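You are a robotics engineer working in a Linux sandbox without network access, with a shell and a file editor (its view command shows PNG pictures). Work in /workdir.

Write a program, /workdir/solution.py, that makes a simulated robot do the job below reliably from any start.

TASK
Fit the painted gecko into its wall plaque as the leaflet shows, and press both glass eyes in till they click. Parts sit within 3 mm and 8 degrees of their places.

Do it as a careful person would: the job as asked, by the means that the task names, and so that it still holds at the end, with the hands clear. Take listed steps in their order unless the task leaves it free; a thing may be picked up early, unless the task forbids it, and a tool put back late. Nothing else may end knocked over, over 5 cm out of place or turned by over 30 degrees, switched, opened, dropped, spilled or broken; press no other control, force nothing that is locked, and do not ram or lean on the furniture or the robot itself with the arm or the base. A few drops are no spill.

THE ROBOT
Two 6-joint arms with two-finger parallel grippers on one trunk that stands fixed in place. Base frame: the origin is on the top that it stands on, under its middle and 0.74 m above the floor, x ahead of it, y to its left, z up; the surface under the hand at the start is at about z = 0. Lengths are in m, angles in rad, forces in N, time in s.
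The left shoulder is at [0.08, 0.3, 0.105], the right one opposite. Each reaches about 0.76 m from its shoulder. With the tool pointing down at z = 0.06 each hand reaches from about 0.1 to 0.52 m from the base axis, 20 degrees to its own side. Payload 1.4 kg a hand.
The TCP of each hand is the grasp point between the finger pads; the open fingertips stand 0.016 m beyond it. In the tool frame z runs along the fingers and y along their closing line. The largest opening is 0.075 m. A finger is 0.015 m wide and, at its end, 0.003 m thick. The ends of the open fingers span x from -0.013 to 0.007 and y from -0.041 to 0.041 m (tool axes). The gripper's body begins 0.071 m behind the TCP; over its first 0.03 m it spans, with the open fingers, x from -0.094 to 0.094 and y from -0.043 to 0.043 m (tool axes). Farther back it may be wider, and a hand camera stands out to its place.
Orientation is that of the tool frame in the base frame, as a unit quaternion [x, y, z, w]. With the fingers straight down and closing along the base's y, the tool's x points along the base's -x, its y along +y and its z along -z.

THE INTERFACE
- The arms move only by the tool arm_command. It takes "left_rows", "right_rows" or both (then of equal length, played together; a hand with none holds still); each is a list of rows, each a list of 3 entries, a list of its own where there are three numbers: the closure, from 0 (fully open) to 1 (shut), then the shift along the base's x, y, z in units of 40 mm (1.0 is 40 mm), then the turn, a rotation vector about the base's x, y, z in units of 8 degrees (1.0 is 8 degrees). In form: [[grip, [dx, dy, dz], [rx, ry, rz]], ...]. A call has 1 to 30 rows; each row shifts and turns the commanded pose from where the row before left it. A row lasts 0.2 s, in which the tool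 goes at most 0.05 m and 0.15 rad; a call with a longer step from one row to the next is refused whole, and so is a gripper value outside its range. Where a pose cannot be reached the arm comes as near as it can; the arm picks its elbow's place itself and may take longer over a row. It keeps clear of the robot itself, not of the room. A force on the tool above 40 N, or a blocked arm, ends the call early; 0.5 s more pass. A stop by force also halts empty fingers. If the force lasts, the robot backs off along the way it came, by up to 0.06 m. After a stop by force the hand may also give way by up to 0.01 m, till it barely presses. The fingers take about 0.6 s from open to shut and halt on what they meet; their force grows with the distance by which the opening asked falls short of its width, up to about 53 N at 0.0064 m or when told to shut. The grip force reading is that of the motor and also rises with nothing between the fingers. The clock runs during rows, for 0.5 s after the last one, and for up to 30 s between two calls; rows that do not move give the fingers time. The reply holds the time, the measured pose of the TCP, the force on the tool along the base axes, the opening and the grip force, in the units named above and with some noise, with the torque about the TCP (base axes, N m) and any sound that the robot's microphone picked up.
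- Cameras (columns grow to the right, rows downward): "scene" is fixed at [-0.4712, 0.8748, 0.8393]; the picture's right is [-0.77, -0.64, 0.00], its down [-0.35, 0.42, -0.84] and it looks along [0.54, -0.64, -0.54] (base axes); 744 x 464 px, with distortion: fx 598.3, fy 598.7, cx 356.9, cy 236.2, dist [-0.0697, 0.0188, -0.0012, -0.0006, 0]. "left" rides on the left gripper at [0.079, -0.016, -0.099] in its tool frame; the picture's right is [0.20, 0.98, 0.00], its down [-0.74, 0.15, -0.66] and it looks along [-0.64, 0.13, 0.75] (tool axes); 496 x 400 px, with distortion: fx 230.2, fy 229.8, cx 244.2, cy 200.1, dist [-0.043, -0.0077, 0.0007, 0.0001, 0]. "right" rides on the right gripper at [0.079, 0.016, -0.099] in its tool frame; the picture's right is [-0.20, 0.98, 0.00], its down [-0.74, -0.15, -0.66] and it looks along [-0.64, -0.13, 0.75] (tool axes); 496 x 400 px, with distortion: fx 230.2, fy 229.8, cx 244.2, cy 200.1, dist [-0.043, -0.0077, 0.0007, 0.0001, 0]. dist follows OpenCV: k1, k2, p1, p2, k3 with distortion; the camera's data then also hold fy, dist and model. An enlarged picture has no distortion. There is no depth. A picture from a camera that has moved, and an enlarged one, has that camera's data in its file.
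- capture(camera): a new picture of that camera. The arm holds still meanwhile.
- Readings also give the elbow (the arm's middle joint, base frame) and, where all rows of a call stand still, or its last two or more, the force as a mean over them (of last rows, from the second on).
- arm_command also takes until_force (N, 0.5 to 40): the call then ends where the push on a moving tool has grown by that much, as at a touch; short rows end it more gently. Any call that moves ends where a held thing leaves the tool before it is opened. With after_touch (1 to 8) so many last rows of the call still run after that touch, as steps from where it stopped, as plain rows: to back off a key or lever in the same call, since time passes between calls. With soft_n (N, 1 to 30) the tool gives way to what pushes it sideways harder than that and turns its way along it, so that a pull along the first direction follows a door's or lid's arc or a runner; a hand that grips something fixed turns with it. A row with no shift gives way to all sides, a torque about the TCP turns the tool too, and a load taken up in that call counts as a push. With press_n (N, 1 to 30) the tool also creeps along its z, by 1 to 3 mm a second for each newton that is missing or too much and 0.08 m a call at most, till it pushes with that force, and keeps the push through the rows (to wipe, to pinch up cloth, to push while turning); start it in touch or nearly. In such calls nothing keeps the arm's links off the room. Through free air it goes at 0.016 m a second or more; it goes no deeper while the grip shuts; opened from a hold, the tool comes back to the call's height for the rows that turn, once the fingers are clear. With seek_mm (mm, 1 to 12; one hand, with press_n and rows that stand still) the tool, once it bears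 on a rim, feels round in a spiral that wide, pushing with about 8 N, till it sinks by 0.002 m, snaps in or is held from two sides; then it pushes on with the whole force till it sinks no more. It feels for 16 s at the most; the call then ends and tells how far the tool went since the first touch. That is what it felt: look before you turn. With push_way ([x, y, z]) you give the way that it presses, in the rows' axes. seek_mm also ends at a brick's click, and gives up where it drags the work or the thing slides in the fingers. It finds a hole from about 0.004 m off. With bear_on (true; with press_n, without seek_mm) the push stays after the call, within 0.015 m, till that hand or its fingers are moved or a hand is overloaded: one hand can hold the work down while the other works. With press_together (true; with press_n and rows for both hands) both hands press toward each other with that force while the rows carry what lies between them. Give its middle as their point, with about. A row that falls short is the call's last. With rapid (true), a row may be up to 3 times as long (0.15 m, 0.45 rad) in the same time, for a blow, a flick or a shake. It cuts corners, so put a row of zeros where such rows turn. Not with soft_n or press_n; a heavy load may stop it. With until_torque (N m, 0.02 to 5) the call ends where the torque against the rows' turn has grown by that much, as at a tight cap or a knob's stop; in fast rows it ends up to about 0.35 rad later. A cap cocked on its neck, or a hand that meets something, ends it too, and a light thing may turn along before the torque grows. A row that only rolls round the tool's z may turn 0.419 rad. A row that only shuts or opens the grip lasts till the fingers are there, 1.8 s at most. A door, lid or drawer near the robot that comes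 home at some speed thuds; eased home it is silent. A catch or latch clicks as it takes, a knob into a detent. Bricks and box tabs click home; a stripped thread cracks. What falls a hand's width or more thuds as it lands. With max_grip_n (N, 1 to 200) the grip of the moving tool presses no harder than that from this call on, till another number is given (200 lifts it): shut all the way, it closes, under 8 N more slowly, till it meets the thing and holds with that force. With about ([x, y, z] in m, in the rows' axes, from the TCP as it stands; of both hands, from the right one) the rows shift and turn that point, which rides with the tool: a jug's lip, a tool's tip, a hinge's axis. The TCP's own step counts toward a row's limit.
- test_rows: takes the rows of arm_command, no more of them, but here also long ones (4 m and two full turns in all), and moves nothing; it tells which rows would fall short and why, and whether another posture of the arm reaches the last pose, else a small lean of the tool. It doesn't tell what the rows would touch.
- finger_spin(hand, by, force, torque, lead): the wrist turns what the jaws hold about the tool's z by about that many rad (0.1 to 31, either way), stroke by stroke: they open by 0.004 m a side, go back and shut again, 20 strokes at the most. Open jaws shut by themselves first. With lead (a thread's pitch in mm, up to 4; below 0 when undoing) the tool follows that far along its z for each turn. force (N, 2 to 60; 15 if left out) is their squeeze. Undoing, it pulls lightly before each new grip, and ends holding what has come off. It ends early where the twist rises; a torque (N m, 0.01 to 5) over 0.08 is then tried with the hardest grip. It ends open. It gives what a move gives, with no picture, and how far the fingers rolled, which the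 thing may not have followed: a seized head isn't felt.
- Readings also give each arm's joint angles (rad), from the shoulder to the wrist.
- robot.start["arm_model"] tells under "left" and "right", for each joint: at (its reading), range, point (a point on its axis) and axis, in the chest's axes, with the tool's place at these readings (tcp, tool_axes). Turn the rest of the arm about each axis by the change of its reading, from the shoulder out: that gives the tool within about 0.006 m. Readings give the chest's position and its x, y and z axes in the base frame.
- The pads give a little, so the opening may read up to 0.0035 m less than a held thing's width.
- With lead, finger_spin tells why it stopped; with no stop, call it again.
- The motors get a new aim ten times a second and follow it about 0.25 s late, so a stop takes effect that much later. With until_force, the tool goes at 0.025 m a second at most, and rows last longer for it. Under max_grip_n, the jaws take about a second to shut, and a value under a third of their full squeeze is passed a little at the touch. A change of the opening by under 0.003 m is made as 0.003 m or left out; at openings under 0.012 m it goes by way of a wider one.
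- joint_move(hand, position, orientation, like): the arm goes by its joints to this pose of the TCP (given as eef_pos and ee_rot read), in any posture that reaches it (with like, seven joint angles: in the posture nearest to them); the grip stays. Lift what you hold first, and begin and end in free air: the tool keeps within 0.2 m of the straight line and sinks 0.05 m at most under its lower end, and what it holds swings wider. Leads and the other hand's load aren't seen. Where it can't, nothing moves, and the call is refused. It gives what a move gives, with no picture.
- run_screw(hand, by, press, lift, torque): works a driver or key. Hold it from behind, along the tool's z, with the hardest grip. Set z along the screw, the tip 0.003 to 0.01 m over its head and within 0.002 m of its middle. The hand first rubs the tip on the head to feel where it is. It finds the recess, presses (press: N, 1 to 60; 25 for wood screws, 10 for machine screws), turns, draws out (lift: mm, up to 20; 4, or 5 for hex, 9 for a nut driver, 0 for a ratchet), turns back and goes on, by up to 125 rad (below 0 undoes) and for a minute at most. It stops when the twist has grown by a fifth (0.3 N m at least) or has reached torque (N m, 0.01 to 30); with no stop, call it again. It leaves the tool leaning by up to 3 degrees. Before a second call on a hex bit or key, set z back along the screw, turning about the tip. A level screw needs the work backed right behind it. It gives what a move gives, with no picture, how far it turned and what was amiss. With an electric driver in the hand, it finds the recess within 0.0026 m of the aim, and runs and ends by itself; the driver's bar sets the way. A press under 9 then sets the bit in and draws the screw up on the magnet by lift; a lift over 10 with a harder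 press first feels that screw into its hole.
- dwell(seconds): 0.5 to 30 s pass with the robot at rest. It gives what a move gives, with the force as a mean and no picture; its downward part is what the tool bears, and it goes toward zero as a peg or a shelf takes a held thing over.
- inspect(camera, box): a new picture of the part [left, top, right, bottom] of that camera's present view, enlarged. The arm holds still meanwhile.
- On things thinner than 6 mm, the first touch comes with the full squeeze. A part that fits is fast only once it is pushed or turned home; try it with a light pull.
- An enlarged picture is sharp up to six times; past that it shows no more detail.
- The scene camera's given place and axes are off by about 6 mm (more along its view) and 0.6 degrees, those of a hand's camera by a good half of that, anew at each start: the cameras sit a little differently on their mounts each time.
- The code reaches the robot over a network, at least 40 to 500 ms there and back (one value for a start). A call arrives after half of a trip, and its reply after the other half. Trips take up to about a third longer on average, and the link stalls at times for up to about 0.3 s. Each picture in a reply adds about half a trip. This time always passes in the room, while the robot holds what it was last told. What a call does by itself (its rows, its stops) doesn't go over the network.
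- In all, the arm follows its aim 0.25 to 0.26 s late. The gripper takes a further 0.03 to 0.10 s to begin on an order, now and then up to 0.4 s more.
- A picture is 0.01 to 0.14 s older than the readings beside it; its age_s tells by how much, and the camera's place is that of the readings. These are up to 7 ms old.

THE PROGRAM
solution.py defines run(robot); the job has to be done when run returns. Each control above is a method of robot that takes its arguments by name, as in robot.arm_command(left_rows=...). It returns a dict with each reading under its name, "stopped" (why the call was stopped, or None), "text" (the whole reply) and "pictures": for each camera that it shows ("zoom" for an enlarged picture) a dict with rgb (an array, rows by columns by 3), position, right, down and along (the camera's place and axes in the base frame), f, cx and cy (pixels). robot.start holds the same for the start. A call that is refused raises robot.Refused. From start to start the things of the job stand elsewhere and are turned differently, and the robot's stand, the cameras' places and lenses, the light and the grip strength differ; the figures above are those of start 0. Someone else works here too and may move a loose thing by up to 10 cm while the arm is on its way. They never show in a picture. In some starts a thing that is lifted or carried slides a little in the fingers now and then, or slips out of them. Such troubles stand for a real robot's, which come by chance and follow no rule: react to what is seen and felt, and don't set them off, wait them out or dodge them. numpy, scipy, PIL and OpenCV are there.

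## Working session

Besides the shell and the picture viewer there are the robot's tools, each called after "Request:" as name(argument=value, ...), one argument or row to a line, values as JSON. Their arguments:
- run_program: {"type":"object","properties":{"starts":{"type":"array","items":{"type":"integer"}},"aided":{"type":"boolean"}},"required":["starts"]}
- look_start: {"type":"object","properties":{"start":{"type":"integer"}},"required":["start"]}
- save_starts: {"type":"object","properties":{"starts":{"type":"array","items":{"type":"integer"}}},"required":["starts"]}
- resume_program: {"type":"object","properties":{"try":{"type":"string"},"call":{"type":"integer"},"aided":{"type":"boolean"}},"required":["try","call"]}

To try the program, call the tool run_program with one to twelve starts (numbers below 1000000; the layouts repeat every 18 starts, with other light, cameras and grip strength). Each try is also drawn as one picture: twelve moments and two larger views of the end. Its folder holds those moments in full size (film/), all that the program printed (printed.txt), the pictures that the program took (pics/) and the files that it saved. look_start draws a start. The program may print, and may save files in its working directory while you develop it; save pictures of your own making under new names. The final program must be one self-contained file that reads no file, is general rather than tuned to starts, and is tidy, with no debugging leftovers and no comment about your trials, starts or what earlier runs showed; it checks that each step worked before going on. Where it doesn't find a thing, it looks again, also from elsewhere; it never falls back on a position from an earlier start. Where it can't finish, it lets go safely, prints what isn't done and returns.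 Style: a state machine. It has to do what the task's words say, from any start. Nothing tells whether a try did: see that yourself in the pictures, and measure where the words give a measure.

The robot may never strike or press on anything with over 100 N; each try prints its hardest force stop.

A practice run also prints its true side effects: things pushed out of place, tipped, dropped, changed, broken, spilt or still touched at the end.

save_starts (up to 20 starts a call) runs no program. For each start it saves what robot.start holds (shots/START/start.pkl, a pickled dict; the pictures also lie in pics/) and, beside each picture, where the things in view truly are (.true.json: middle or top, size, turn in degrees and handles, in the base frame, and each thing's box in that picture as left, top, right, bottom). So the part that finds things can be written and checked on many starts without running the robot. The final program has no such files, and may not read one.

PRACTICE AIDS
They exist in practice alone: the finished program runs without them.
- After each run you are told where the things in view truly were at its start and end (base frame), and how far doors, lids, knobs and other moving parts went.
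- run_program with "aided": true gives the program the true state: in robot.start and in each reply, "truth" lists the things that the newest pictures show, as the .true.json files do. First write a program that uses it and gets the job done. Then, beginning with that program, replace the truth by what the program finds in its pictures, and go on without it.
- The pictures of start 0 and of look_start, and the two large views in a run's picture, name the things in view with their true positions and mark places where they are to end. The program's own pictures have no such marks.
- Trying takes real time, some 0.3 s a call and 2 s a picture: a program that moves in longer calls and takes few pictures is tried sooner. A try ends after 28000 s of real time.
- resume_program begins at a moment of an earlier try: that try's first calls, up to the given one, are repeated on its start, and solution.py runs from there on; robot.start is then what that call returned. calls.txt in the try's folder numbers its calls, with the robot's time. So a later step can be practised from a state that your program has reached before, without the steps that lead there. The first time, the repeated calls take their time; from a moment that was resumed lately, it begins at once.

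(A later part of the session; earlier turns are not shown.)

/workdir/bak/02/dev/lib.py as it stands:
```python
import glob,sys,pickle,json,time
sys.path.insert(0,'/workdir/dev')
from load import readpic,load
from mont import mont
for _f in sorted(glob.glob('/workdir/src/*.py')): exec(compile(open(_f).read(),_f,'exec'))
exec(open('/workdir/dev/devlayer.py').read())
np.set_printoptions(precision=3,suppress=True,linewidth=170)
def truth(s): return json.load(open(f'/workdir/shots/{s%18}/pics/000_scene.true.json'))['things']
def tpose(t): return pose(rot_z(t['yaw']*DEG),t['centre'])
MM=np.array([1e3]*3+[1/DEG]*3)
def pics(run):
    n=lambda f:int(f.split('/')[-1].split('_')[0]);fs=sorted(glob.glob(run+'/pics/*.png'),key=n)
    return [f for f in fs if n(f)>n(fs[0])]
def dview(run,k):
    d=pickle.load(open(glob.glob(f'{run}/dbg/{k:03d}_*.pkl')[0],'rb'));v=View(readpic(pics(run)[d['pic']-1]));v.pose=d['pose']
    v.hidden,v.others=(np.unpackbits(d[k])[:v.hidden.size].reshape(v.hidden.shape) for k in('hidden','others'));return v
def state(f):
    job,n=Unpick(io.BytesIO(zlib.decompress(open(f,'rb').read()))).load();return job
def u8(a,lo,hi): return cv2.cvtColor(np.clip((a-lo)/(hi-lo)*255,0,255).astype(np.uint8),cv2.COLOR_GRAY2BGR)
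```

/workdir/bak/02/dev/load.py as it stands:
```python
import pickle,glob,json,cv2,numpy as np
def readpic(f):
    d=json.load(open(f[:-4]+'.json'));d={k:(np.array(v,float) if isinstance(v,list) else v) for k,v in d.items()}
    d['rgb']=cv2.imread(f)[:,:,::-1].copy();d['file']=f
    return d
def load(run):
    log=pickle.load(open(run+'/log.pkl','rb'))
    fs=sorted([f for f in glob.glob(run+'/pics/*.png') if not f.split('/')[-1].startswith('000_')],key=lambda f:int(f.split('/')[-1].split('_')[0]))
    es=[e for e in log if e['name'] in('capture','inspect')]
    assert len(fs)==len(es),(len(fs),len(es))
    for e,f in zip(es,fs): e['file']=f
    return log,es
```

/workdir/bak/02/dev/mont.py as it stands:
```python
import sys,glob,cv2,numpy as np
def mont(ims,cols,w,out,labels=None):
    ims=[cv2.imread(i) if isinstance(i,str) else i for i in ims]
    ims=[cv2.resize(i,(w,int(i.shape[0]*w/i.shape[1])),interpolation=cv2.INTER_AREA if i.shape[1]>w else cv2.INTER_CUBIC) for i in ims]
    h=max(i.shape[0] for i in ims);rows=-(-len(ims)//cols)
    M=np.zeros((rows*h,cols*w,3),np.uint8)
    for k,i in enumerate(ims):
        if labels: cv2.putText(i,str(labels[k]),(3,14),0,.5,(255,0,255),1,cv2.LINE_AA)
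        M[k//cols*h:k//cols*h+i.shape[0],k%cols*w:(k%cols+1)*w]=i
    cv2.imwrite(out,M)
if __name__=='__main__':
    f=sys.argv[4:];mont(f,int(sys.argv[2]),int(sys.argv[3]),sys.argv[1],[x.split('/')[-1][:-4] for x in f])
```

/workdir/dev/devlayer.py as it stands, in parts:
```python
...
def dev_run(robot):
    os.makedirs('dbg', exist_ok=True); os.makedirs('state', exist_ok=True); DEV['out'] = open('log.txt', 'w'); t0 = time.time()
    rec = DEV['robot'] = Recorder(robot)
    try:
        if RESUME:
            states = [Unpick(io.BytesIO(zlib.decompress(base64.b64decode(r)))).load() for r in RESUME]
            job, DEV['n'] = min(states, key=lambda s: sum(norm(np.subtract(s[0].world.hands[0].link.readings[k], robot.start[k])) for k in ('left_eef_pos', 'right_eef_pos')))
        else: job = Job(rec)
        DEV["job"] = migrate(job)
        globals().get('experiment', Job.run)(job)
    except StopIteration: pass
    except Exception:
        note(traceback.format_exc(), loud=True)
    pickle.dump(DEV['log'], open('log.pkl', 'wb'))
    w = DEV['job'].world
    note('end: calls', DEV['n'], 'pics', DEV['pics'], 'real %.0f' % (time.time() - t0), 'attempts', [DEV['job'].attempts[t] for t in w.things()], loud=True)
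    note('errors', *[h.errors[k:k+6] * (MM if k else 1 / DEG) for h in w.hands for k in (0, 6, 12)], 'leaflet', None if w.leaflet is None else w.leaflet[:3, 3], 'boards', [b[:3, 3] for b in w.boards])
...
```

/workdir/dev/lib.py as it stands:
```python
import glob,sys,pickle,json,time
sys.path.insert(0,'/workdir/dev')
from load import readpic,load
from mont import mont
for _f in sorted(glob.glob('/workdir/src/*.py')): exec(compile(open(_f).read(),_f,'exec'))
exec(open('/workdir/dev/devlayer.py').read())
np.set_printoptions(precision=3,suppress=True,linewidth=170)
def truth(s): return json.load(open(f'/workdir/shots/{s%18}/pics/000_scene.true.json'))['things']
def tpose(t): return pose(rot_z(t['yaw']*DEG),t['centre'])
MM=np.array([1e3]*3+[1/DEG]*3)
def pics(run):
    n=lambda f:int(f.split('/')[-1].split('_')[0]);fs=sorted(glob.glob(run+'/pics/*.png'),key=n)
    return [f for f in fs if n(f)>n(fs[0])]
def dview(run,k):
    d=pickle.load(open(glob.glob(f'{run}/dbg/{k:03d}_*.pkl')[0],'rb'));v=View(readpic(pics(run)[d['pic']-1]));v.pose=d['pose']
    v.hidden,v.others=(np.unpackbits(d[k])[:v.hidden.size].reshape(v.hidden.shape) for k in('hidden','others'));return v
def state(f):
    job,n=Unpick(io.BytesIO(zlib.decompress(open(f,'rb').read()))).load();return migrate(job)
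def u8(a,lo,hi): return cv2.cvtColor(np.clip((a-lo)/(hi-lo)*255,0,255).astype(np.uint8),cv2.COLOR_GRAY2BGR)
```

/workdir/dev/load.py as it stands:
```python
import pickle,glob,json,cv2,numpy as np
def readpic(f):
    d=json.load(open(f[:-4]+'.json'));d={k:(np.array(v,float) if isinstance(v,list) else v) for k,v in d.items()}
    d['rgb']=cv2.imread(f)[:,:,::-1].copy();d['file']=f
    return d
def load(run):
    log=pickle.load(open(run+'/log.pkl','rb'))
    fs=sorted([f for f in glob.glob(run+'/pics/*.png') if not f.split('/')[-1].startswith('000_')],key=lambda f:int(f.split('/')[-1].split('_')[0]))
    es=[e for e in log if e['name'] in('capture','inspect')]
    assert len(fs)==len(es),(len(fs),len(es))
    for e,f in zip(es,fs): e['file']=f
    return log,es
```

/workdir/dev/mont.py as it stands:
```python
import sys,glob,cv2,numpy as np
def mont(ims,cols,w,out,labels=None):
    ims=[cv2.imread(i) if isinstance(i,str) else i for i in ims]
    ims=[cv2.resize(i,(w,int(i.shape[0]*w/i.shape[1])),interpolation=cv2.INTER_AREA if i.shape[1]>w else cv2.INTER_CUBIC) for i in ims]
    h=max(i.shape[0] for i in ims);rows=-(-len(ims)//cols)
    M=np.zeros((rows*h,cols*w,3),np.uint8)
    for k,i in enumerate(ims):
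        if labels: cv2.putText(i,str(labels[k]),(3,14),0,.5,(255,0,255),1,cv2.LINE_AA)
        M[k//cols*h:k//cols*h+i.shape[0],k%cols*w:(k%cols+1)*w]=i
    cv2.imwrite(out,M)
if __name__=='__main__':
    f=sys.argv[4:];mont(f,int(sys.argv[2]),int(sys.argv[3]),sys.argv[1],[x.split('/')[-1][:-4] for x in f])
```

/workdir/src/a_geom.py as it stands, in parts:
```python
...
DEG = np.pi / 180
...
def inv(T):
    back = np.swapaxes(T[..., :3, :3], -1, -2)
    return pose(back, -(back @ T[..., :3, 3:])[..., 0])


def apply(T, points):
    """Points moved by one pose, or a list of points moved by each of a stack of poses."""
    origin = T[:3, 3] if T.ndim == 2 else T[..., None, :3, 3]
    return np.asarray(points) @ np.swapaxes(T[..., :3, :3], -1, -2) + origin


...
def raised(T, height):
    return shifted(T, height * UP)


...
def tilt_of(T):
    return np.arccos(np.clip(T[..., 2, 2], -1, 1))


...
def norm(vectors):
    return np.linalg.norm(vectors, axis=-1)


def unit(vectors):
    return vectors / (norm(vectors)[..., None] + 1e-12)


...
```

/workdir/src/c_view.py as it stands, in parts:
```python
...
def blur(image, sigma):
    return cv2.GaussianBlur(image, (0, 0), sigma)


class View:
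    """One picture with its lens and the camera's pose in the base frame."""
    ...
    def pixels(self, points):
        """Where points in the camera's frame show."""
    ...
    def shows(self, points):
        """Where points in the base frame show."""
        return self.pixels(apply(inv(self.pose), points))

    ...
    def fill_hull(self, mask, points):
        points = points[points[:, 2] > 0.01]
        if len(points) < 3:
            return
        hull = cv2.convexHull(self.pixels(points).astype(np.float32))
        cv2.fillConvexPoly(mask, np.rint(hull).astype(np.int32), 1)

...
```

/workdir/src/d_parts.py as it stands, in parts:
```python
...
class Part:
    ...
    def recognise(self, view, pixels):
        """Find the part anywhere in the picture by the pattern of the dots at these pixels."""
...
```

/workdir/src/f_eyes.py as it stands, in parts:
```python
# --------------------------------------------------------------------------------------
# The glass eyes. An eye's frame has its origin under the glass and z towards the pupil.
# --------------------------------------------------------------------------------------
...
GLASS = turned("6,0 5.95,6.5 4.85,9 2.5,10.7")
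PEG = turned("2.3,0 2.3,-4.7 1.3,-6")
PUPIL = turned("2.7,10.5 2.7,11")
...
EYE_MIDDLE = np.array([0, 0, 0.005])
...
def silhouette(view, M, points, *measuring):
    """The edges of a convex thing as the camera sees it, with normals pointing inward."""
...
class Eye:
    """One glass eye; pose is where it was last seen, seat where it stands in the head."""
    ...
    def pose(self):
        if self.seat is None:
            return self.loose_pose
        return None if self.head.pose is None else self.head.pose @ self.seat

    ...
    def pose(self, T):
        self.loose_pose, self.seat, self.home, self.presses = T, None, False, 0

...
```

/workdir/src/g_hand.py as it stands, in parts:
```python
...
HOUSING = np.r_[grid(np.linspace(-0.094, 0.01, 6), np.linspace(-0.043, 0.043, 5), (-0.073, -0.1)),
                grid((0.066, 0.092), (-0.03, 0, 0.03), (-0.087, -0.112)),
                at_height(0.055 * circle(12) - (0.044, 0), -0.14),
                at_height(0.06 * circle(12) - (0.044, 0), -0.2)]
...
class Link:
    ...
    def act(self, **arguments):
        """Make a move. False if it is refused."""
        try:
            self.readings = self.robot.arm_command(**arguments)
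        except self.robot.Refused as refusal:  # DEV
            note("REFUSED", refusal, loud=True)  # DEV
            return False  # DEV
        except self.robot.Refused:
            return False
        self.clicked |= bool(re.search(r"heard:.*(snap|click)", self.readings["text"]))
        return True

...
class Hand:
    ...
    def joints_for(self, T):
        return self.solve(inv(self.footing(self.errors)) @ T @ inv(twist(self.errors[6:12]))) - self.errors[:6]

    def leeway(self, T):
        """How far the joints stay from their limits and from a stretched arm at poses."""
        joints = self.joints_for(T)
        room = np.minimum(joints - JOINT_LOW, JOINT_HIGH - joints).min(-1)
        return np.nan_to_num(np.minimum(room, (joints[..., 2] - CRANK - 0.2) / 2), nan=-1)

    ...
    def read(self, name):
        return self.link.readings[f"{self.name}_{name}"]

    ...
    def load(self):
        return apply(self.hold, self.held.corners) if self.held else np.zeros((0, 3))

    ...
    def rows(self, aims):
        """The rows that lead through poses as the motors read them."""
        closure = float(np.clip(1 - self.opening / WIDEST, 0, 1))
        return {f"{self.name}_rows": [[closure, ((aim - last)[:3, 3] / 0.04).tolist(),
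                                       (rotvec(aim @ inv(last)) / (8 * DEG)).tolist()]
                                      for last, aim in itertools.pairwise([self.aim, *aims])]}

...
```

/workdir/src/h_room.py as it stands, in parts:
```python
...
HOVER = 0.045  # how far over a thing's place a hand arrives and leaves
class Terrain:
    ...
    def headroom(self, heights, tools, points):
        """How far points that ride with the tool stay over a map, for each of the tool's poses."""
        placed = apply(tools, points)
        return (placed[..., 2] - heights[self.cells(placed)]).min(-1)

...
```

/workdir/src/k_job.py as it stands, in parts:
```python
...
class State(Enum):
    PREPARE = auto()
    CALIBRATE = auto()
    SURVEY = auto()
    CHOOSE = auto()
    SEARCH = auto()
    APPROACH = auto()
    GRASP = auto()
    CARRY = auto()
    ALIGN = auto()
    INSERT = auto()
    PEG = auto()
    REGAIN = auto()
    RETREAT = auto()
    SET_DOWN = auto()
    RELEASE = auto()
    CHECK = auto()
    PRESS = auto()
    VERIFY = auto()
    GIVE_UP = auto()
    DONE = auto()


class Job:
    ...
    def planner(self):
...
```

```bash
cd /workdir; cat > dev/calls.py <<'E'
from lib import *
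run,a,b=sys.argv[1],int(sys.argv[2]),int(sys.argv[3]);h=sys.argv[4] if len(sys.argv)>4 else 'left'
for e in pickle.load(open(f'runs/{run}/log.pkl','rb')):
    if a<=e['n']<=b:
        r=e['reply'];rows=e['kw'].get(h+'_rows')
        if e['name']=='arm_command' and rows:
            print(e['n'],len(rows),'g%.2f'%rows[-1][0],'d',np.sum([x[1] for x in rows],0)*40,'pos',np.array(r[h+'_eef_pos'])*1e3,'F',r[h+'_force'],'w',r[h+'_width'],{k:v for k,v in e['kw'].items() if 'rows' not in k},r['stopped'] or '',r['text'][:90].replace('\n','|') if 'reach' in r['text'] or 'short' in r['text'] else '')
        else: print(e['n'],e['name'])
E
python3 dev/calls.py 024_start13 485 499; f=runs/024_start13/log.txt; grep -n "at pick\|==" $f | tail -60 | grep -v "CHOOSE\|APPROACH" | cut -c1-120 | tail -22
cat > dev/q.py <<'E'
from lib import *
job=state('runs/024_start17/state/0116_APPROACH.pkl');w=job.world;p=job.planner();h=w.hands[0];th=job.thing
print(w.suspects,w.holders,w.leaflet[:3,3],h.errors[:6]/DEG)
for g in p.grips:
    T=(th.pose@g.tool)[None]
    if g.cost<3: 
        l=h.leeway(T)[0],h.leeway(raised(T,HOVER))[0]
        if min(l)>-.08: print('%.1f'%g.cost,T[0,:3,2],T[0,:3,0],np.array(l),h.joints_for(raised(T,HOVER))[0],p.terrain.headroom(p.terrain.wide,T,HOUSING))
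E
python3 dev/q.py
```

```text
485 inspect
486 test_rows
487 18 g0.52 d [-43.11  -15.887   1.8  ] pos [225.6  84.8  72.4] F [0.1, -0.8, -0.4] w 0.036 {}  
488 inspect
489 4 g0.65 d [ 22.832  -3.818 -25.331] pos [249.8  80.1  50.2] F [-0.4, -1.0, -0.2] w 0.0259 {}  
490 inspect
491 3 g0.65 d [  0.   0. -10.] pos [250.3  79.4  39.3] F [1.0, 0.1, -0.3] w 0.0259 {}  
492 5 g0.65 d [ 0.  0. 45.] pos [249.2  81.8  79.4] F [0.2, -0.1, -1.6] w 0.0259 {}  
493 test_rows
494 3 g0.52 d [-23.862   2.532  -7.129] pos [225.2  82.7  76. ] F [1.4, -1.9, 0.6] w 0.036 {}  
495 inspect
496 4 g0.65 d [ 24.2    -4.223 -25.001] pos [248.5  79.1  50.8] F [-1.6, 1.2, 0.2] w 0.0259 {}  
497 inspect
498 3 g0.65 d [  0.   0. -10.] pos [250.4  77.   43. ] F [-0.5, -0.9, 0.9] w 0.0259 {}  
499 5 g0.65 d [ 0.  0. 45.] pos [248.2  79.6  82.1] F [-0.5, 0.7, -1.4] w 0.0259 {}  
746:563 t680 at pick [1.14 -0.73 15.92] [-4.20 -1.00 -15.39 -0.48 -1.37 0.20]
753:567 t683 == GRASP eye
756:570 t688 at pick [1.72 3.03 14.25] [-4.65 3.03 -13.58 -0.55 -1.09 0.09]
763:574 t691 == GRASP eye
766:577 t696 at pick [1.75 4.74 15.34] [-3.65 5.03 -14.91 -0.69 -1.19 -0.03]
773:581 t699 == GRASP eye
776:584 t704 at pick [0.27 2.68 14.61] [-1.95 2.46 -14.53 -0.34 -1.15 0.14]
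783:588 t707 == GRASP eye
786:591 t712 at pick [1.23 3.19 15.33] [-1.83 3.13 -15.28 -0.74 -1.34 0.08]
793:595 t715 == GRASP eye
796:598 t720 at pick [0.63 3.96 15.40] [-0.15 2.52 -15.71 -0.77 -1.12 0.22]
803:602 t723 == GRASP eye
806:605 t728 at pick [1.76 4.01 14.60] [0.31 2.74 -14.99 -0.52 -0.95 0.31]
813:609 t732 == GRASP eye
816:612 t737 at pick [1.78 2.23 14.29] [5.53 1.15 -13.43 -0.47 -1.16 0.17]
823:616 t740 == GRASP eye
826:619 t745 at pick [1.86 4.76 13.97] [5.08 0.56 -13.97 -0.58 -0.69 0.07]
833:623 t748 == GRASP eye
836:626 t753 at pick [1.40 3.07 14.92] [3.07 1.40 -14.92 -0.53 -0.91 0.24]
843:630 t761 == GRASP eye
846:633 t766 at pick [2.07 0.26 13.30] [3.05 -2.07 -12.95 -0.19 -1.20 0.29]
848:634 t768 == GIVE_UP eye
[] [array([0.419, 0.322, 0.018]), array([0.419, 0.364, 0.018])] [0.48  0.034 0.   ] [-1.215 -0.073  0.609 -2.886  1.788 -3.588]
0.2 [ 0.135 -0.158 -0.978] [ 0.635 -0.744  0.208] [-0.059 -0.06 ] [ 0.256  0.542  1.418  1.133 -0.209  2.119] [-0.002]
0.8 [ 0.135 -0.158 -0.978] [ 0.635 -0.744  0.208] [-0.058 -0.058] [ 0.257  0.539  1.413  1.141 -0.209  2.117] [0.001]
2.4 [ 0.264 -0.048 -0.963] [ 0.608 -0.767  0.205] [-0.079 -0.08 ] [ 0.221  0.406  1.645  0.885 -0.122  2.139] [0.02]
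2.4 [ 0.006 -0.268 -0.963] [ 0.663 -0.72   0.205] [-0.031 -0.032] [ 0.285  0.707  1.168  1.38  -0.286  2.091] [0.063]
0.6 [ 0.264 -0.309 -0.914] [ 0.593 -0.695  0.407] [-0.014 -0.014] [ 0.325  0.484  1.584  0.947 -0.405  2.073] [0.043]
1.2 [ 0.264 -0.309 -0.914] [ 0.593 -0.695  0.407] [-0.012 -0.013] [ 0.327  0.481  1.579  0.956 -0.406  2.072] [0.045]
2.8 [ 0.385 -0.206 -0.9  ] [ 0.54  -0.741  0.401] [-0.023 -0.024] [ 0.297  0.366  1.784  0.703 -0.33   2.083] [0.033]
2.8 [ 0.144 -0.412 -0.9  ] [ 0.647 -0.649  0.401] [0.004 0.003] [ 0.348  0.627  1.372  1.184 -0.474  2.056] [0.037]
0.8 [ 0.382 -0.447 -0.809] [-0.525  0.615 -0.588] [0.582 0.523] [ 0.237  0.488  1.485  0.879 -0.577 -0.918] [0.031]
1.4 [ 0.382 -0.447 -0.809] [-0.525  0.615 -0.588] [0.578 0.518] [ 0.236  0.487  1.477  0.888 -0.576 -0.917] [0.034]
2.9 [ 0.275 -0.538 -0.797] [-0.603  0.549 -0.579] [0.465 0.401] [ 0.269  0.647  1.242  1.125 -0.662 -0.931] [0.024]
2.9 [ 0.489 -0.356 -0.797] [-0.448  0.681 -0.579] [0.688 0.634] [ 0.201  0.357  1.708  0.635 -0.484 -0.92 ] [0.024]
0.3 [ 0.264 -0.309 -0.914] [-0.593  0.695 -0.407] [0.493 0.425] [ 0.165  0.585  1.29   1.075 -0.383 -0.898] [0.058]
0.9 [ 0.264 -0.309 -0.914] [-0.593  0.695 -0.407] [0.488 0.419] [ 0.163  0.586  1.279  1.085 -0.383 -0.896] [0.06]
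2.5 [ 0.144 -0.412 -0.9  ] [-0.647  0.649 -0.401] [0.358 0.192] [ 0.202  0.769  0.996  1.343 -0.479 -0.922] [0.055]
2.5 [ 0.385 -0.206 -0.9  ] [-0.54   0.741 -0.401] [0.611 0.551] [ 0.124  0.439  1.542  0.821 -0.279 -0.888] [0.05]
0.0 [ 0.135 -0.158 -0.978] [-0.635  0.744 -0.208] [0.388 0.254] [ 0.096  0.719  1.059  1.281 -0.201 -0.861] [-0.034]
0.6 [ 0.135 -0.158 -0.978] [-0.635  0.744 -0.208] [0.384 0.243] [ 0.095  0.721  1.046  1.292 -0.201 -0.86 ] [-0.031]
2.2 [ 0.006 -0.268 -0.963] [-0.663  0.72  -0.205] [ 0.141 -0.064] [ 0.136  0.955  0.655  1.599 -0.304 -0.895] [-0.025]
2.2 [ 0.264 -0.048 -0.963] [-0.608  0.767 -0.205] [0.519 0.454] [ 0.052  0.557  1.348  1.014 -0.089 -0.839] [-0.011]
0.0 [ 0.  0. -1.] [-0.649  0.76   0.   ] [0.2   0.009] [ 0.035  0.908  0.749  1.526 -0.033 -0.81 ] [-0.108]
0.6 [ 0.  0. -1.] [-0.649  0.76   0.   ] [ 0.189 -0.006] [ 0.034  0.913  0.73   1.541 -0.033 -0.809] [-0.105]
2.2 [ 0.132  0.113 -0.985] [-0.649  0.76   0.   ] [0.408 0.306] [-0.008  0.713  1.113  1.229  0.084 -0.775] [-0.086]
2.4 [-0.006  0.268 -0.963] [-0.663  0.72   0.205] [0.214 0.035] [-0.058  0.923  0.789  1.5    0.237 -0.695] [-0.158]
2.7 [ 0.006 -0.268 -0.963] [ 0.663 -0.72   0.205] [-0.075 -0.075] [ 0.243  0.749  1.096  1.399 -0.289  2.134] [-0.06]
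0.9 [ 0.264 -0.309 -0.914] [ 0.593 -0.695  0.407] [-0.064 -0.064] [ 0.278  0.513  1.542  0.942 -0.397  2.123] [0.016]
1.5 [ 0.264 -0.309 -0.914] [ 0.593 -0.695  0.407] [-0.062 -0.063] [ 0.28   0.509  1.537  0.951 -0.397  2.122] [0.019]
1.1 [ 0.382 -0.447 -0.809] [-0.525  0.615 -0.588] [0.557 0.497] [ 0.194  0.523  1.435  0.87  -0.562 -0.871] [0.031]
1.7 [ 0.382 -0.447 -0.809] [-0.525  0.615 -0.588] [0.554 0.493] [ 0.193  0.523  1.426  0.879 -0.562 -0.87 ] [0.034]
0.6 [ 0.264 -0.309 -0.914] [-0.593  0.695 -0.407] [0.458 0.388] [ 0.125  0.632  1.216  1.088 -0.374 -0.857] [-0.015]
1.2 [ 0.264 -0.309 -0.914] [-0.593  0.695 -0.407] [0.453 0.382] [ 0.124  0.634  1.204  1.098 -0.374 -0.855] [-0.017]
2.8 [ 0.144 -0.412 -0.9  ] [-0.647  0.649 -0.401] [0.317 0.169] [ 0.164  0.825  0.898  1.366 -0.476 -0.879] [0.055]
2.8 [ 0.385 -0.206 -0.9  ] [-0.54   0.741 -0.401] [0.578 0.518] [ 0.082  0.485  1.475  0.832 -0.264 -0.849] [0.008]
0.3 [ 0.135 -0.158 -0.978] [-0.635  0.744 -0.208] [0.339 0.213] [ 0.06   0.786  0.944  1.322 -0.197 -0.824] [-0.094]
0.9 [ 0.135 -0.158 -0.978] [-0.635  0.744 -0.208] [0.334 0.201] [ 0.059  0.789  0.929  1.334 -0.197 -0.824] [-0.091]
2.5 [ 0.264 -0.048 -0.963] [-0.608  0.767 -0.205] [0.476 0.408] [ 0.016  0.614  1.257  1.045 -0.079 -0.803] [-0.093]
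2.5 [ 0.132  0.113 -0.985] [-0.649  0.76   0.   ] [0.35  0.247] [-0.042  0.789  0.981  1.288  0.088 -0.742] [-0.142]
1.4 [ 0.466 -0.358 -0.809] [-0.642  0.492 -0.588] [0.668 0.611] [ 0.257  0.373  1.663  0.718 -0.505 -0.717] [0.02]
2.0 [ 0.466 -0.358 -0.809] [-0.642  0.492 -0.588] [0.664 0.607] [ 0.256  0.372  1.654  0.727 -0.505 -0.716] [0.023]
0.9 [ 0.323 -0.248 -0.914] [-0.725  0.556 -0.407] [0.564 0.5  ] [ 0.191  0.489  1.441  0.958 -0.335 -0.711] [0.047]
1.5 [ 0.323 -0.248 -0.914] [-0.725  0.556 -0.407] [0.559 0.495] [ 0.189  0.49   1.43   0.968 -0.334 -0.709] [0.049]
0.6 [ 0.165 -0.127 -0.978] [-0.776  0.595 -0.208] [0.445 0.333] [ 0.129  0.643  1.186  1.202 -0.176 -0.684] [0.07]
1.2 [ 0.165 -0.127 -0.978] [-0.776  0.595 -0.208] [0.441 0.322] [ 0.129  0.644  1.173  1.213 -0.176 -0.683] [0.073]
2.8 [ 0.062 -0.261 -0.963] [-0.798  0.567 -0.205] [0.277 0.1  ] [ 0.18   0.809  0.918  1.435 -0.303 -0.723] [0.073]
2.8 [ 0.268  0.008 -0.963] [-0.754  0.624 -0.205] [0.549 0.485] [ 0.074  0.515  1.411  0.986 -0.038 -0.658] [0.011]
0.6 [ 0.  0. -1.] [-0.793  0.609  0.   ] [0.24  0.059] [ 0.076  0.846  0.862  1.476 -0.032 -0.641] [-0.053]
1.2 [ 0.  0. -1.] [-0.793  0.609  0.   ] [0.229 0.046] [ 0.075  0.85   0.844  1.489 -0.032 -0.641] [-0.05]
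2.8 [ 0.106  0.138 -0.985] [-0.793  0.609  0.   ] [0.421 0.294] [ 0.024  0.695  1.14   1.241  0.106 -0.598] [-0.064]
3.0 [-0.062  0.261 -0.963] [-0.798  0.567  0.205] [ 0.161 -0.022] [-0.017  0.936  0.765  1.557  0.229 -0.522] [-0.115]
```

```bash
cd /workdir; r=runs/024_start13/dbg; python3 dev/mont.py v/a.png 4 420 $r/118*.jpg $r/119*.jpg $r/121*.jpg $r/123*.jpg $r/142*.jpg $r/143*.jpg $r/145*.jpg runs/024_start17/dbg/024*.jpg
```

```text
(no output)
```

View /workdir/v/a.png

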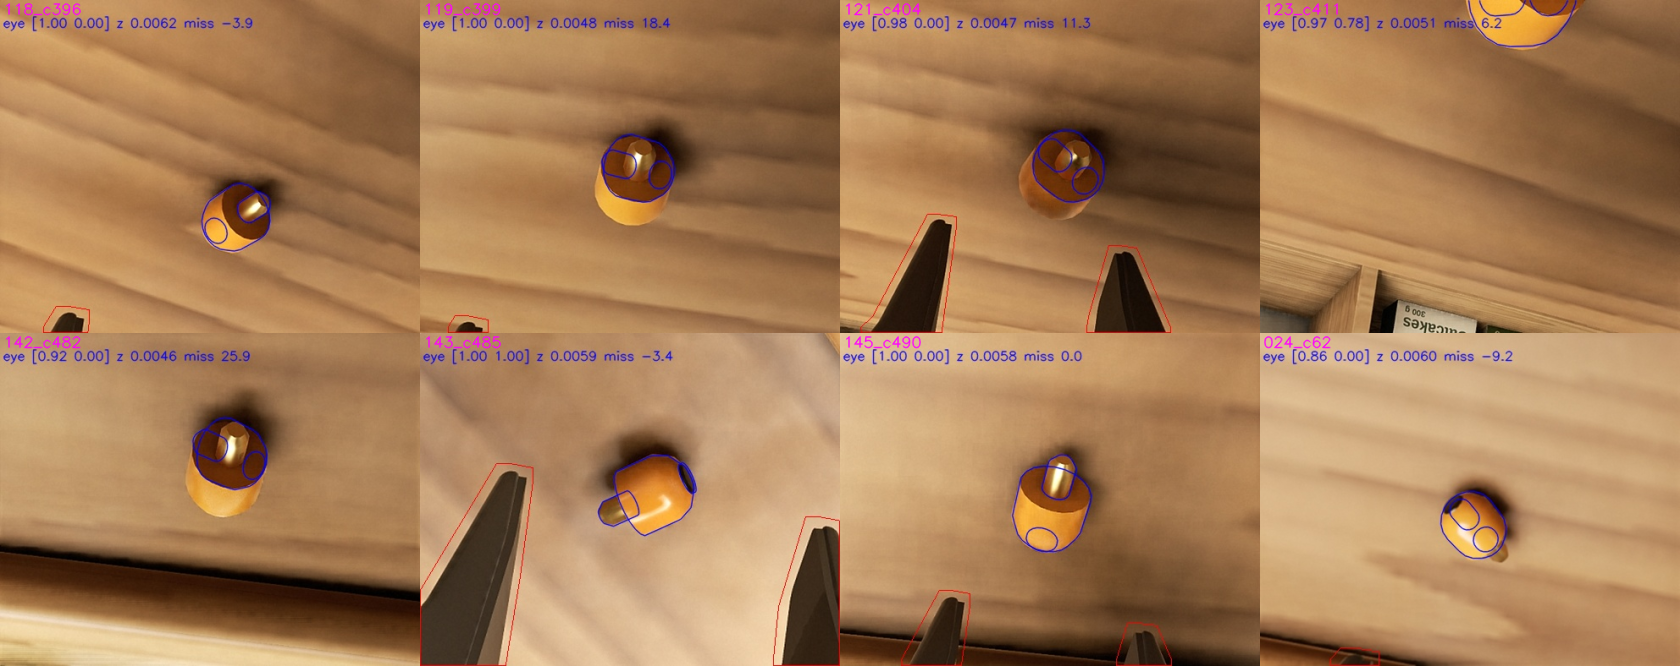

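```bash
cd /workdir; cat > dev/mk_eyes.py <<'E'
from lib import *
import re
out=[]
for run in sorted(glob.glob('runs/01[6-9]*')+glob.glob('runs/02*')):
    try: L={e['n']:e for e in pickle.load(open(run+'/log.pkl','rb'))}
    except Exception: continue
    st=''
    for l in open(run+'/log.txt'):
        if '==' in l: st=l.split()[3]
        m=re.match(r'(\d+) t\d+ +(saw|MISS) (\d+) (eye \[.*miss|eye NONE| NONE no eye)',l)
        if not m or st in('ALIGN','PEG','SET_DOWN','PRESS','REGAIN') : continue
        n,k=int(m[1]),int(m[3]);T=L[n]['reply'].get('truth')
        if T is None: continue
        T=T['things'] if isinstance(T,dict) else T
        try: v=dview(run,k)
        except Exception as e: continue
        E=[t for t in T if t['name']=='glass eye']
        E=[t for t in E if norm(v.shows(np.array(t['centre']))/v.size-.5)<.45 and t['centre'][2]<.024]
        neg=not E and 'no eye' in l
        if E or neg: out.append(dict(run=run,k=k,t=E[0] if E else None,point=np.array(l[l.rindex('[')+1:l.rindex(']')].split(),float) if neg else None,was=m[2]))
pickle.dump(out,open('dev/eyes.pkl','wb'));print(len(out),sum(o['t'] is None for o in out),sum(o['t'] is not None and o['t']['tilt']>45 for o in out));print(next(o for o in out if o['t']))
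ims=[]
for run,k in [('runs/024_start13',k) for k in(119,121,142,143,145)]+[('runs/024_start17',24)]:
    v=dview(run,k);a=blur(v.amber,4)*(v.hidden==0);r,c=np.unravel_index(a.argmax(),a.shape);s=np.s_[max(r-80,0):r+80,max(c-80,0):c+80]
    ims.append(np.vstack([v.rgb[s][...,::-1].astype(np.uint8),u8(v.amber[s],.1,.9),u8((v.warm)[s],0,200)]))
mont(ims,6,240,'v/a.png')
E
python3 dev/mk_eyes.py
```

```text
393 182 131
{'run': 'runs/017_start4', 'k': 1, 't': {'name': 'glass eye', 'centre': [0.442, 0.17, 0.006], 'size': [0.012, 0.012, 0.017], 'yaw': -31.0, 'tilt': 88, 'foot_top_z': [0.0, 0.013]}, 'point': None, 'was': 'saw'}
```

View /workdir/v/a.png

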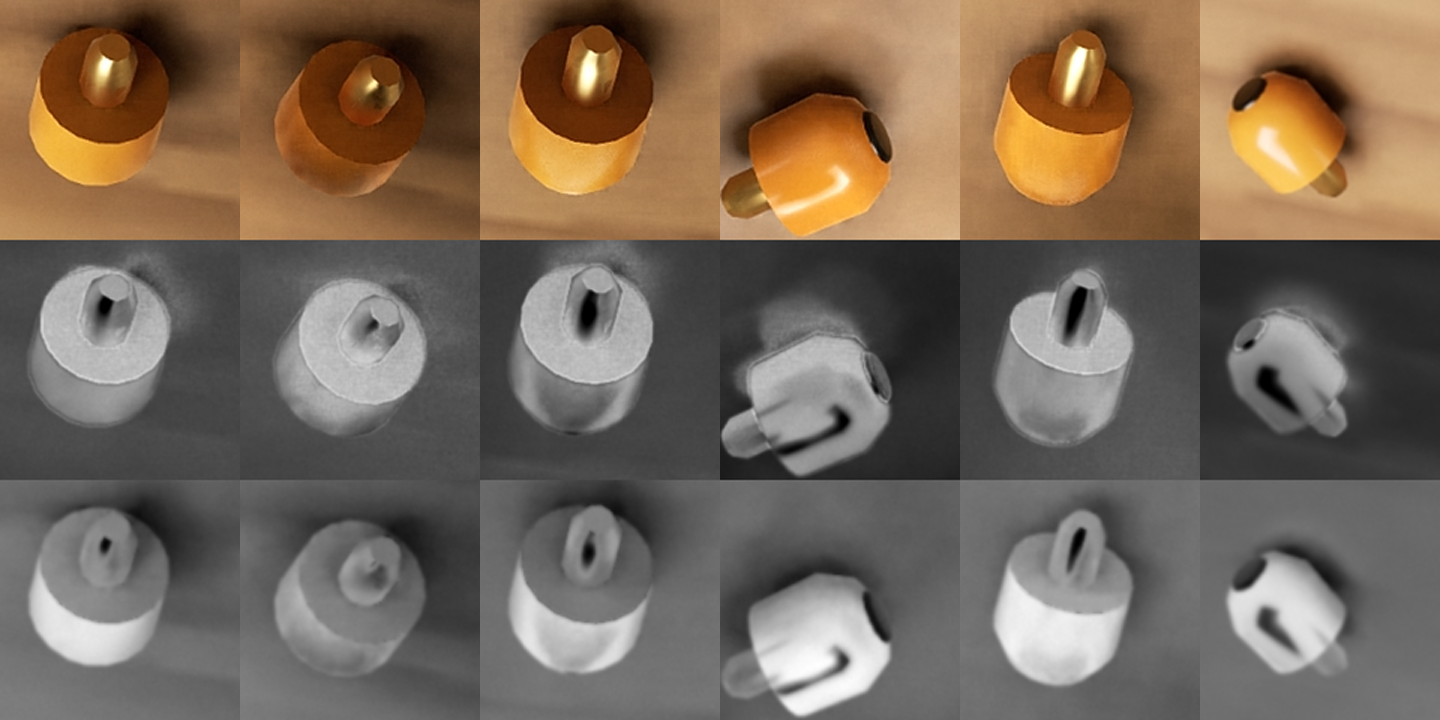

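```bash
cd /workdir; cat > dev/t_eyes.py <<'E'
from lib import *
from multiprocessing import Pool
S=pickle.load(open('dev/eyes.pkl','rb'))
if len(sys.argv)>1 and sys.argv[1].endswith('.py'): exec(open(sys.argv[1]).read())
def one(i):
    cv2.setNumThreads(1)
    o=S[i];v=dview(o['run'],o['k']);e=Eye(None);t=o['t']
    if t is None:
        f=e.recognise(v,o['point']);return i,'neg',f is not None,0,0,0
    c=np.array(t['centre']);lying=t['tilt']>45;c=c+(0,0,.002*(not lying))
    f=e.recognise(v,c+np.random.default_rng(i).normal(0,.002,3))
    if f is None: return i,'lie' if lying else 'std',False,0,0,0
    T=v.pose@f.M;d=(np.arctan2(T[1,2],T[0,2])/DEG-t['yaw']+180)%360-180
    return i,'lie' if lying else 'std',True,d if lying else 0,tilt_of(T)/DEG-t['tilt'],norm(apply(f.M,EYE_MIDDLE))/norm(c-v.pose[:3,3])-1
if __name__=='__main__':
    t0=time.time();I=[i for i,o in enumerate(S) if o['t'] is not None and o['t']['tilt']>45]+[i for i,o in enumerate(S) if o['t'] is not None and o['t']['tilt']<45][::2]+[i for i,o in enumerate(S) if o['t'] is None][::3]
    R=Pool(2).map(one,I,4);pickle.dump(R,open('dev/eyes_res.pkl','wb'))
    for kind in('lie','std','neg'):
        r=[x for x in R if x[1]==kind];ok=np.array([x[3:] for x in r if x[2]]).reshape(-1,3)
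        print(kind,len(r),'found',len(ok),*(['yaw',np.percentile(abs(ok[:,0]),[50,90]),'>12:',(abs(ok[:,0])>12).sum(),'tilt>12:',(abs(ok[:,1])>12).sum(),'dist',np.percentile(ok[:,2],[5,50,95])] if len(ok) and kind!='neg' else []))
    print('bad',[(x[0],x[1],*np.round(x[3:],2).tolist()) if x[2] else (x[0],x[1]) for x in R if (x[1]=='neg')==x[2] or abs(x[3])>12 or abs(x[4])>12][:40],'%.0fs'%(time.time()-t0))
E
export OMP_NUM_THREADS=1 OPENBLAS_NUM_THREADS=1; python3 dev/t_eyes.py
cat > dev/v1.py <<'E'
_i=View.__init__
def _n(s,p):
    _i(s,p);r,g,b=np.moveaxis(blur(s.rgb,.6),2,0);s.glow=(r-b)/(r+b+180)
View.__init__=_n
def edges(view, M, peg):
        def covered(points, mask):
            mask = mask.copy()
            view.fill_hull(mask, apply(M, points))
            return mask
        nothing = np.zeros_like(view.hidden)
        facing = unit(inv(M)[:3, 3])[2] > 0.15
        stem = covered(PEG, view.hidden) if peg else view.hidden
        glass = covered(GLASS * 1.1 - (0, 0, 0.0005), view.hidden)
        beyond = view.hidden | (1 - covered(GLASS * 0.94 + (0, 0, 0.0003), nothing))
        return [silhouette(view, M, GLASS, view.glow, 0.035, 0.6, covered(PUPIL * (1.2, 1.2, 1), stem) if facing else stem),
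                silhouette(view, M, PUPIL, -view.red, 20, 0.3, beyond if facing else 1 - nothing),
                silhouette(view, M, PEG, view.amber, 0.04, 1.5, glass if peg else 1 - nothing)]
Eye.edges=staticmethod(edges)
E
python3 dev/t_eyes.py dev/v1.py
```

```text
lie 131 found 112 yaw [ 97.643 178.843] >12: 111 tilt>12: 16 dist [-0.063 -0.015  0.074]
std 40 found 40 yaw [0. 0.] >12: 0 tilt>12: 1 dist [-0.022  0.013  0.075]
neg 61 found 0
bad [(15, 'lie', 177.38, 1.89, 0.04), (16, 'lie', 177.07, -1.34, 0.09), (17, 'lie', 176.8, -1.38, 0.12), (20, 'lie', -125.2, 21.18, 0.03), (21, 'lie'), (22, 'lie'), (23, 'lie', 95.98, 2.24, 0.06), (26, 'lie', 158.33, 13.69, 0.16), (27, 'lie', -177.14, -5.23, -0.03), (28, 'lie', -177.28, 0.52, -0.09), (29, 'lie', -177.12, -0.11, -0.11), (30, 'lie', 104.33, 0.77, 0.0), (31, 'lie', 103.96, 2.18, -0.0), (32, 'lie', 103.01, -4.59, -0.01), (36, 'lie', -96.93, -3.05, -0.03), (37, 'lie', -94.78, 4.41, -0.04), (38, 'lie', -93.03, 1.9, -0.06), (39, 'lie', -95.05, 2.0, -0.03), (40, 'lie', -94.72, -0.24, -0.02), (41, 'lie', -93.96, 9.06, -0.04), (58, 'lie', -178.96, 2.05, 0.02), (59, 'lie', -176.98, 4.54, -0.05), (60, 'lie', 179.69, -0.03, -0.04), (67, 'lie', -16.33, -72.18, -0.09), (72, 'lie', -97.62, 13.73, 0.02), (73, 'lie', -90.51, 1.4, -0.05), (74, 'lie', -90.65, -0.42, -0.06), (75, 'lie', -87.96, 0.08, -0.0), (76, 'lie', -88.38, -2.27, -0.03), (77, 'lie', -89.29, -3.75, -0.02), (83, 'lie', 75.5, 31.22, -0.1), (101, 'lie', 95.69, 1.45, -0.02), (102, 'lie', 95.87, 3.15, -0.02), (103, 'lie', 96.69, 4.83, -0.02), (104, 'lie', 97.34, 0.42, -0.02), (105, 'lie', 95.06, 4.61, -0.0), (106, 'lie', 96.36, 3.83, 0.02), (107, 'lie', 96.99, 2.93, -0.01), (108, 'lie', 96.01, 2.79, -0.03), (109, 'lie', 95.84, 13.46, -0.03)] 57s
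lie 131 found 127 yaw [ 98.14  179.172] >12: 126 tilt>12: 11 dist [-0.06  -0.011  0.117]
std 40 found 40 yaw [0. 0.] >12: 0 tilt>12: 0 dist [-0.025  0.008  0.073]
neg 61 found 0
bad [(15, 'lie', 177.6, 0.69, 0.04), (16, 'lie', 177.21, -1.31, 0.08), (17, 'lie', 177.47, -2.87, 0.1), (20, 'lie', -126.45, 23.34, -0.02), (21, 'lie'), (22, 'lie'), (23, 'lie', 94.3, 2.52, 0.05), (24, 'lie'), (26, 'lie', 159.05, 13.62, 0.14), (27, 'lie', -176.45, -8.31, -0.02), (28, 'lie', -177.32, 0.24, -0.1), (29, 'lie', -177.29, 0.09, -0.11), (30, 'lie', 104.25, 0.21, -0.0), (31, 'lie', 103.66, 0.56, -0.01), (32, 'lie', 102.75, -3.4, -0.01), (36, 'lie', -97.48, -3.93, -0.0), (37, 'lie', -93.83, 4.86, -0.05), (38, 'lie', -94.27, 3.04, -0.06), (39, 'lie', -93.76, 1.93, -0.03), (40, 'lie', -94.62, -2.67, -0.02), (41, 'lie', -95.26, -1.61, -0.04), (58, 'lie', -178.54, 1.58, 0.02), (59, 'lie', -177.06, 5.5, -0.05), (60, 'lie', -179.43, 3.37, -0.05), (67, 'lie', -92.56, -0.24, -0.09), (72, 'lie', -92.08, 1.34, 0.01), (73, 'lie', -90.16, 1.18, -0.05), (74, 'lie', -89.25, -3.36, -0.06), (75, 'lie', -87.88, -0.23, -0.01), (76, 'lie', -87.93, 2.5, -0.01), (77, 'lie', -89.12, -2.61, -0.01), (83, 'lie', 96.79, 0.17, 0.0), (101, 'lie', 95.22, 1.07, -0.03), (102, 'lie', 96.93, 4.02, -0.03), (103, 'lie', 97.32, 5.93, -0.03), (104, 'lie', 96.49, 4.69, -0.0), (105, 'lie', 95.71, 3.86, 0.0), (106, 'lie', 94.4, 4.81, 0.01), (107, 'lie', 96.43, 3.57, -0.01), (108, 'lie', 95.86, 0.65, -0.04)] 58s
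```

```bash
cd /workdir; export OMP_NUM_THREADS=1 OPENBLAS_NUM_THREADS=1; cat > dev/t_eyes.py <<'E'
from lib import *
from multiprocessing import Pool
S=pickle.load(open('dev/eyes.pkl','rb'))
if len(sys.argv)>1 and sys.argv[1].endswith('.py'): exec(open(sys.argv[1]).read())
def one(i):
    cv2.setNumThreads(1)
    o=S[i];v=dview(o['run'],o['k']);e=Eye(None);t=o['t']
    if t is None:
        f=e.recognise(v,o['point']);return [i,'neg',f,0,0,0]
    c=np.array(t['centre']);lying=t['tilt']>45;c=c+(0,0,.002*(not lying))
    f=e.recognise(v,c+np.random.default_rng(i).normal(0,.002,3))
    if f is None: return [i,'lie' if lying else 'std',None,0,0,0]
    T=v.pose@f.M
    return [i,'lie' if lying else 'std',f,np.arctan2(T[1,2],T[0,2])/DEG*lying,tilt_of(T)/DEG-t['tilt'],norm(apply(f.M,EYE_MIDDLE))/norm(c-v.pose[:3,3])-1]
wrap=lambda a:(a+180)%360-180
if __name__=='__main__':
    t0=time.time();I=[i for i,o in enumerate(S) if o['t'] is not None and o['t']['tilt']>45]+[i for i,o in enumerate(S) if o['t'] is not None and o['t']['tilt']<45][::2]+[i for i,o in enumerate(S) if o['t'] is None][::3]
    R=Pool(2).map(one,I,4);G={}
    for x in R:
        if x[1]=='lie' and x[2]: G.setdefault((S[x[0]]['t']['yaw'],*S[x[0]]['t']['centre']),[]).append(x)
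    for g in G.values():
        y=np.array([x[3] for x in g]);m=y[np.minimum(abs(wrap(y[:,None]-y)),20).sum(1).argmin()]
        for x in g: x[3]=wrap(x[3]-m)
    for kind in('lie','std','neg'):
        r=[x for x in R if x[1]==kind];ok=np.array([x[3:] for x in r if x[2]]).reshape(-1,3)
        print(kind,len(r),'found',len(ok),*(['yaw',np.percentile(abs(ok[:,0]),[50,80,90]),'>12:',(abs(ok[:,0])>12).sum(),'tilt>12:',(abs(ok[:,1])>12).sum(),'dist',np.percentile(ok[:,2],[5,50,95])] if len(ok) and kind!='neg' else []))
    bad=[x for x in R if (x[1]=='neg')==bool(x[2]) or abs(x[3])>12 or abs(x[4])>12];ims=[]
    for x in bad[:24]:
        o=S[x[0]];v=dview(o['run'],o['k']);im=v.rgb[...,::-1].astype(np.uint8).copy();c=np.array(o['t']['centre']) if o['t'] else o['point']
        if x[2]:
            for P in (GLASS,PEG,PUPIL): cv2.polylines(im,[np.rint(cv2.convexHull(v.pixels(apply(x[2].M,P)).astype(np.float32))*8).astype(np.int32)],True,(255,0,0),1,cv2.LINE_AA,3)
        s=int(.034*v.focal[0]/norm(c-v.pose[:3,3]));ims.append(cv2.resize(cv2.getRectSubPix(im,(s,s),tuple(v.shows(c).tolist())),(220,220)))
    if ims: mont(ims,8,200,'v/a.png',['%d %.0f %.0f'%(x[0],x[3],x[4]) for x in bad[:24]])
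    print(len(bad),'%.0fs'%(time.time()-t0))
E
python3 dev/t_eyes.py; python3 dev/t_eyes.py dev/v1.py
```

```text
lie 131 found 112 yaw [0.339 1.782 7.849] >12: 11 tilt>12: 16 dist [-0.063 -0.015  0.074]
std 40 found 40 yaw [0. 0. 0.] >12: 0 tilt>12: 1 dist [-0.022  0.013  0.075]
neg 61 found 0
39 60s
lie 131 found 127 yaw [0.47  1.565 2.857] >12: 6 tilt>12: 11 dist [-0.06  -0.011  0.117]
std 40 found 40 yaw [0. 0. 0.] >12: 0 tilt>12: 0 dist [-0.025  0.008  0.073]
neg 61 found 0
18 62s
```

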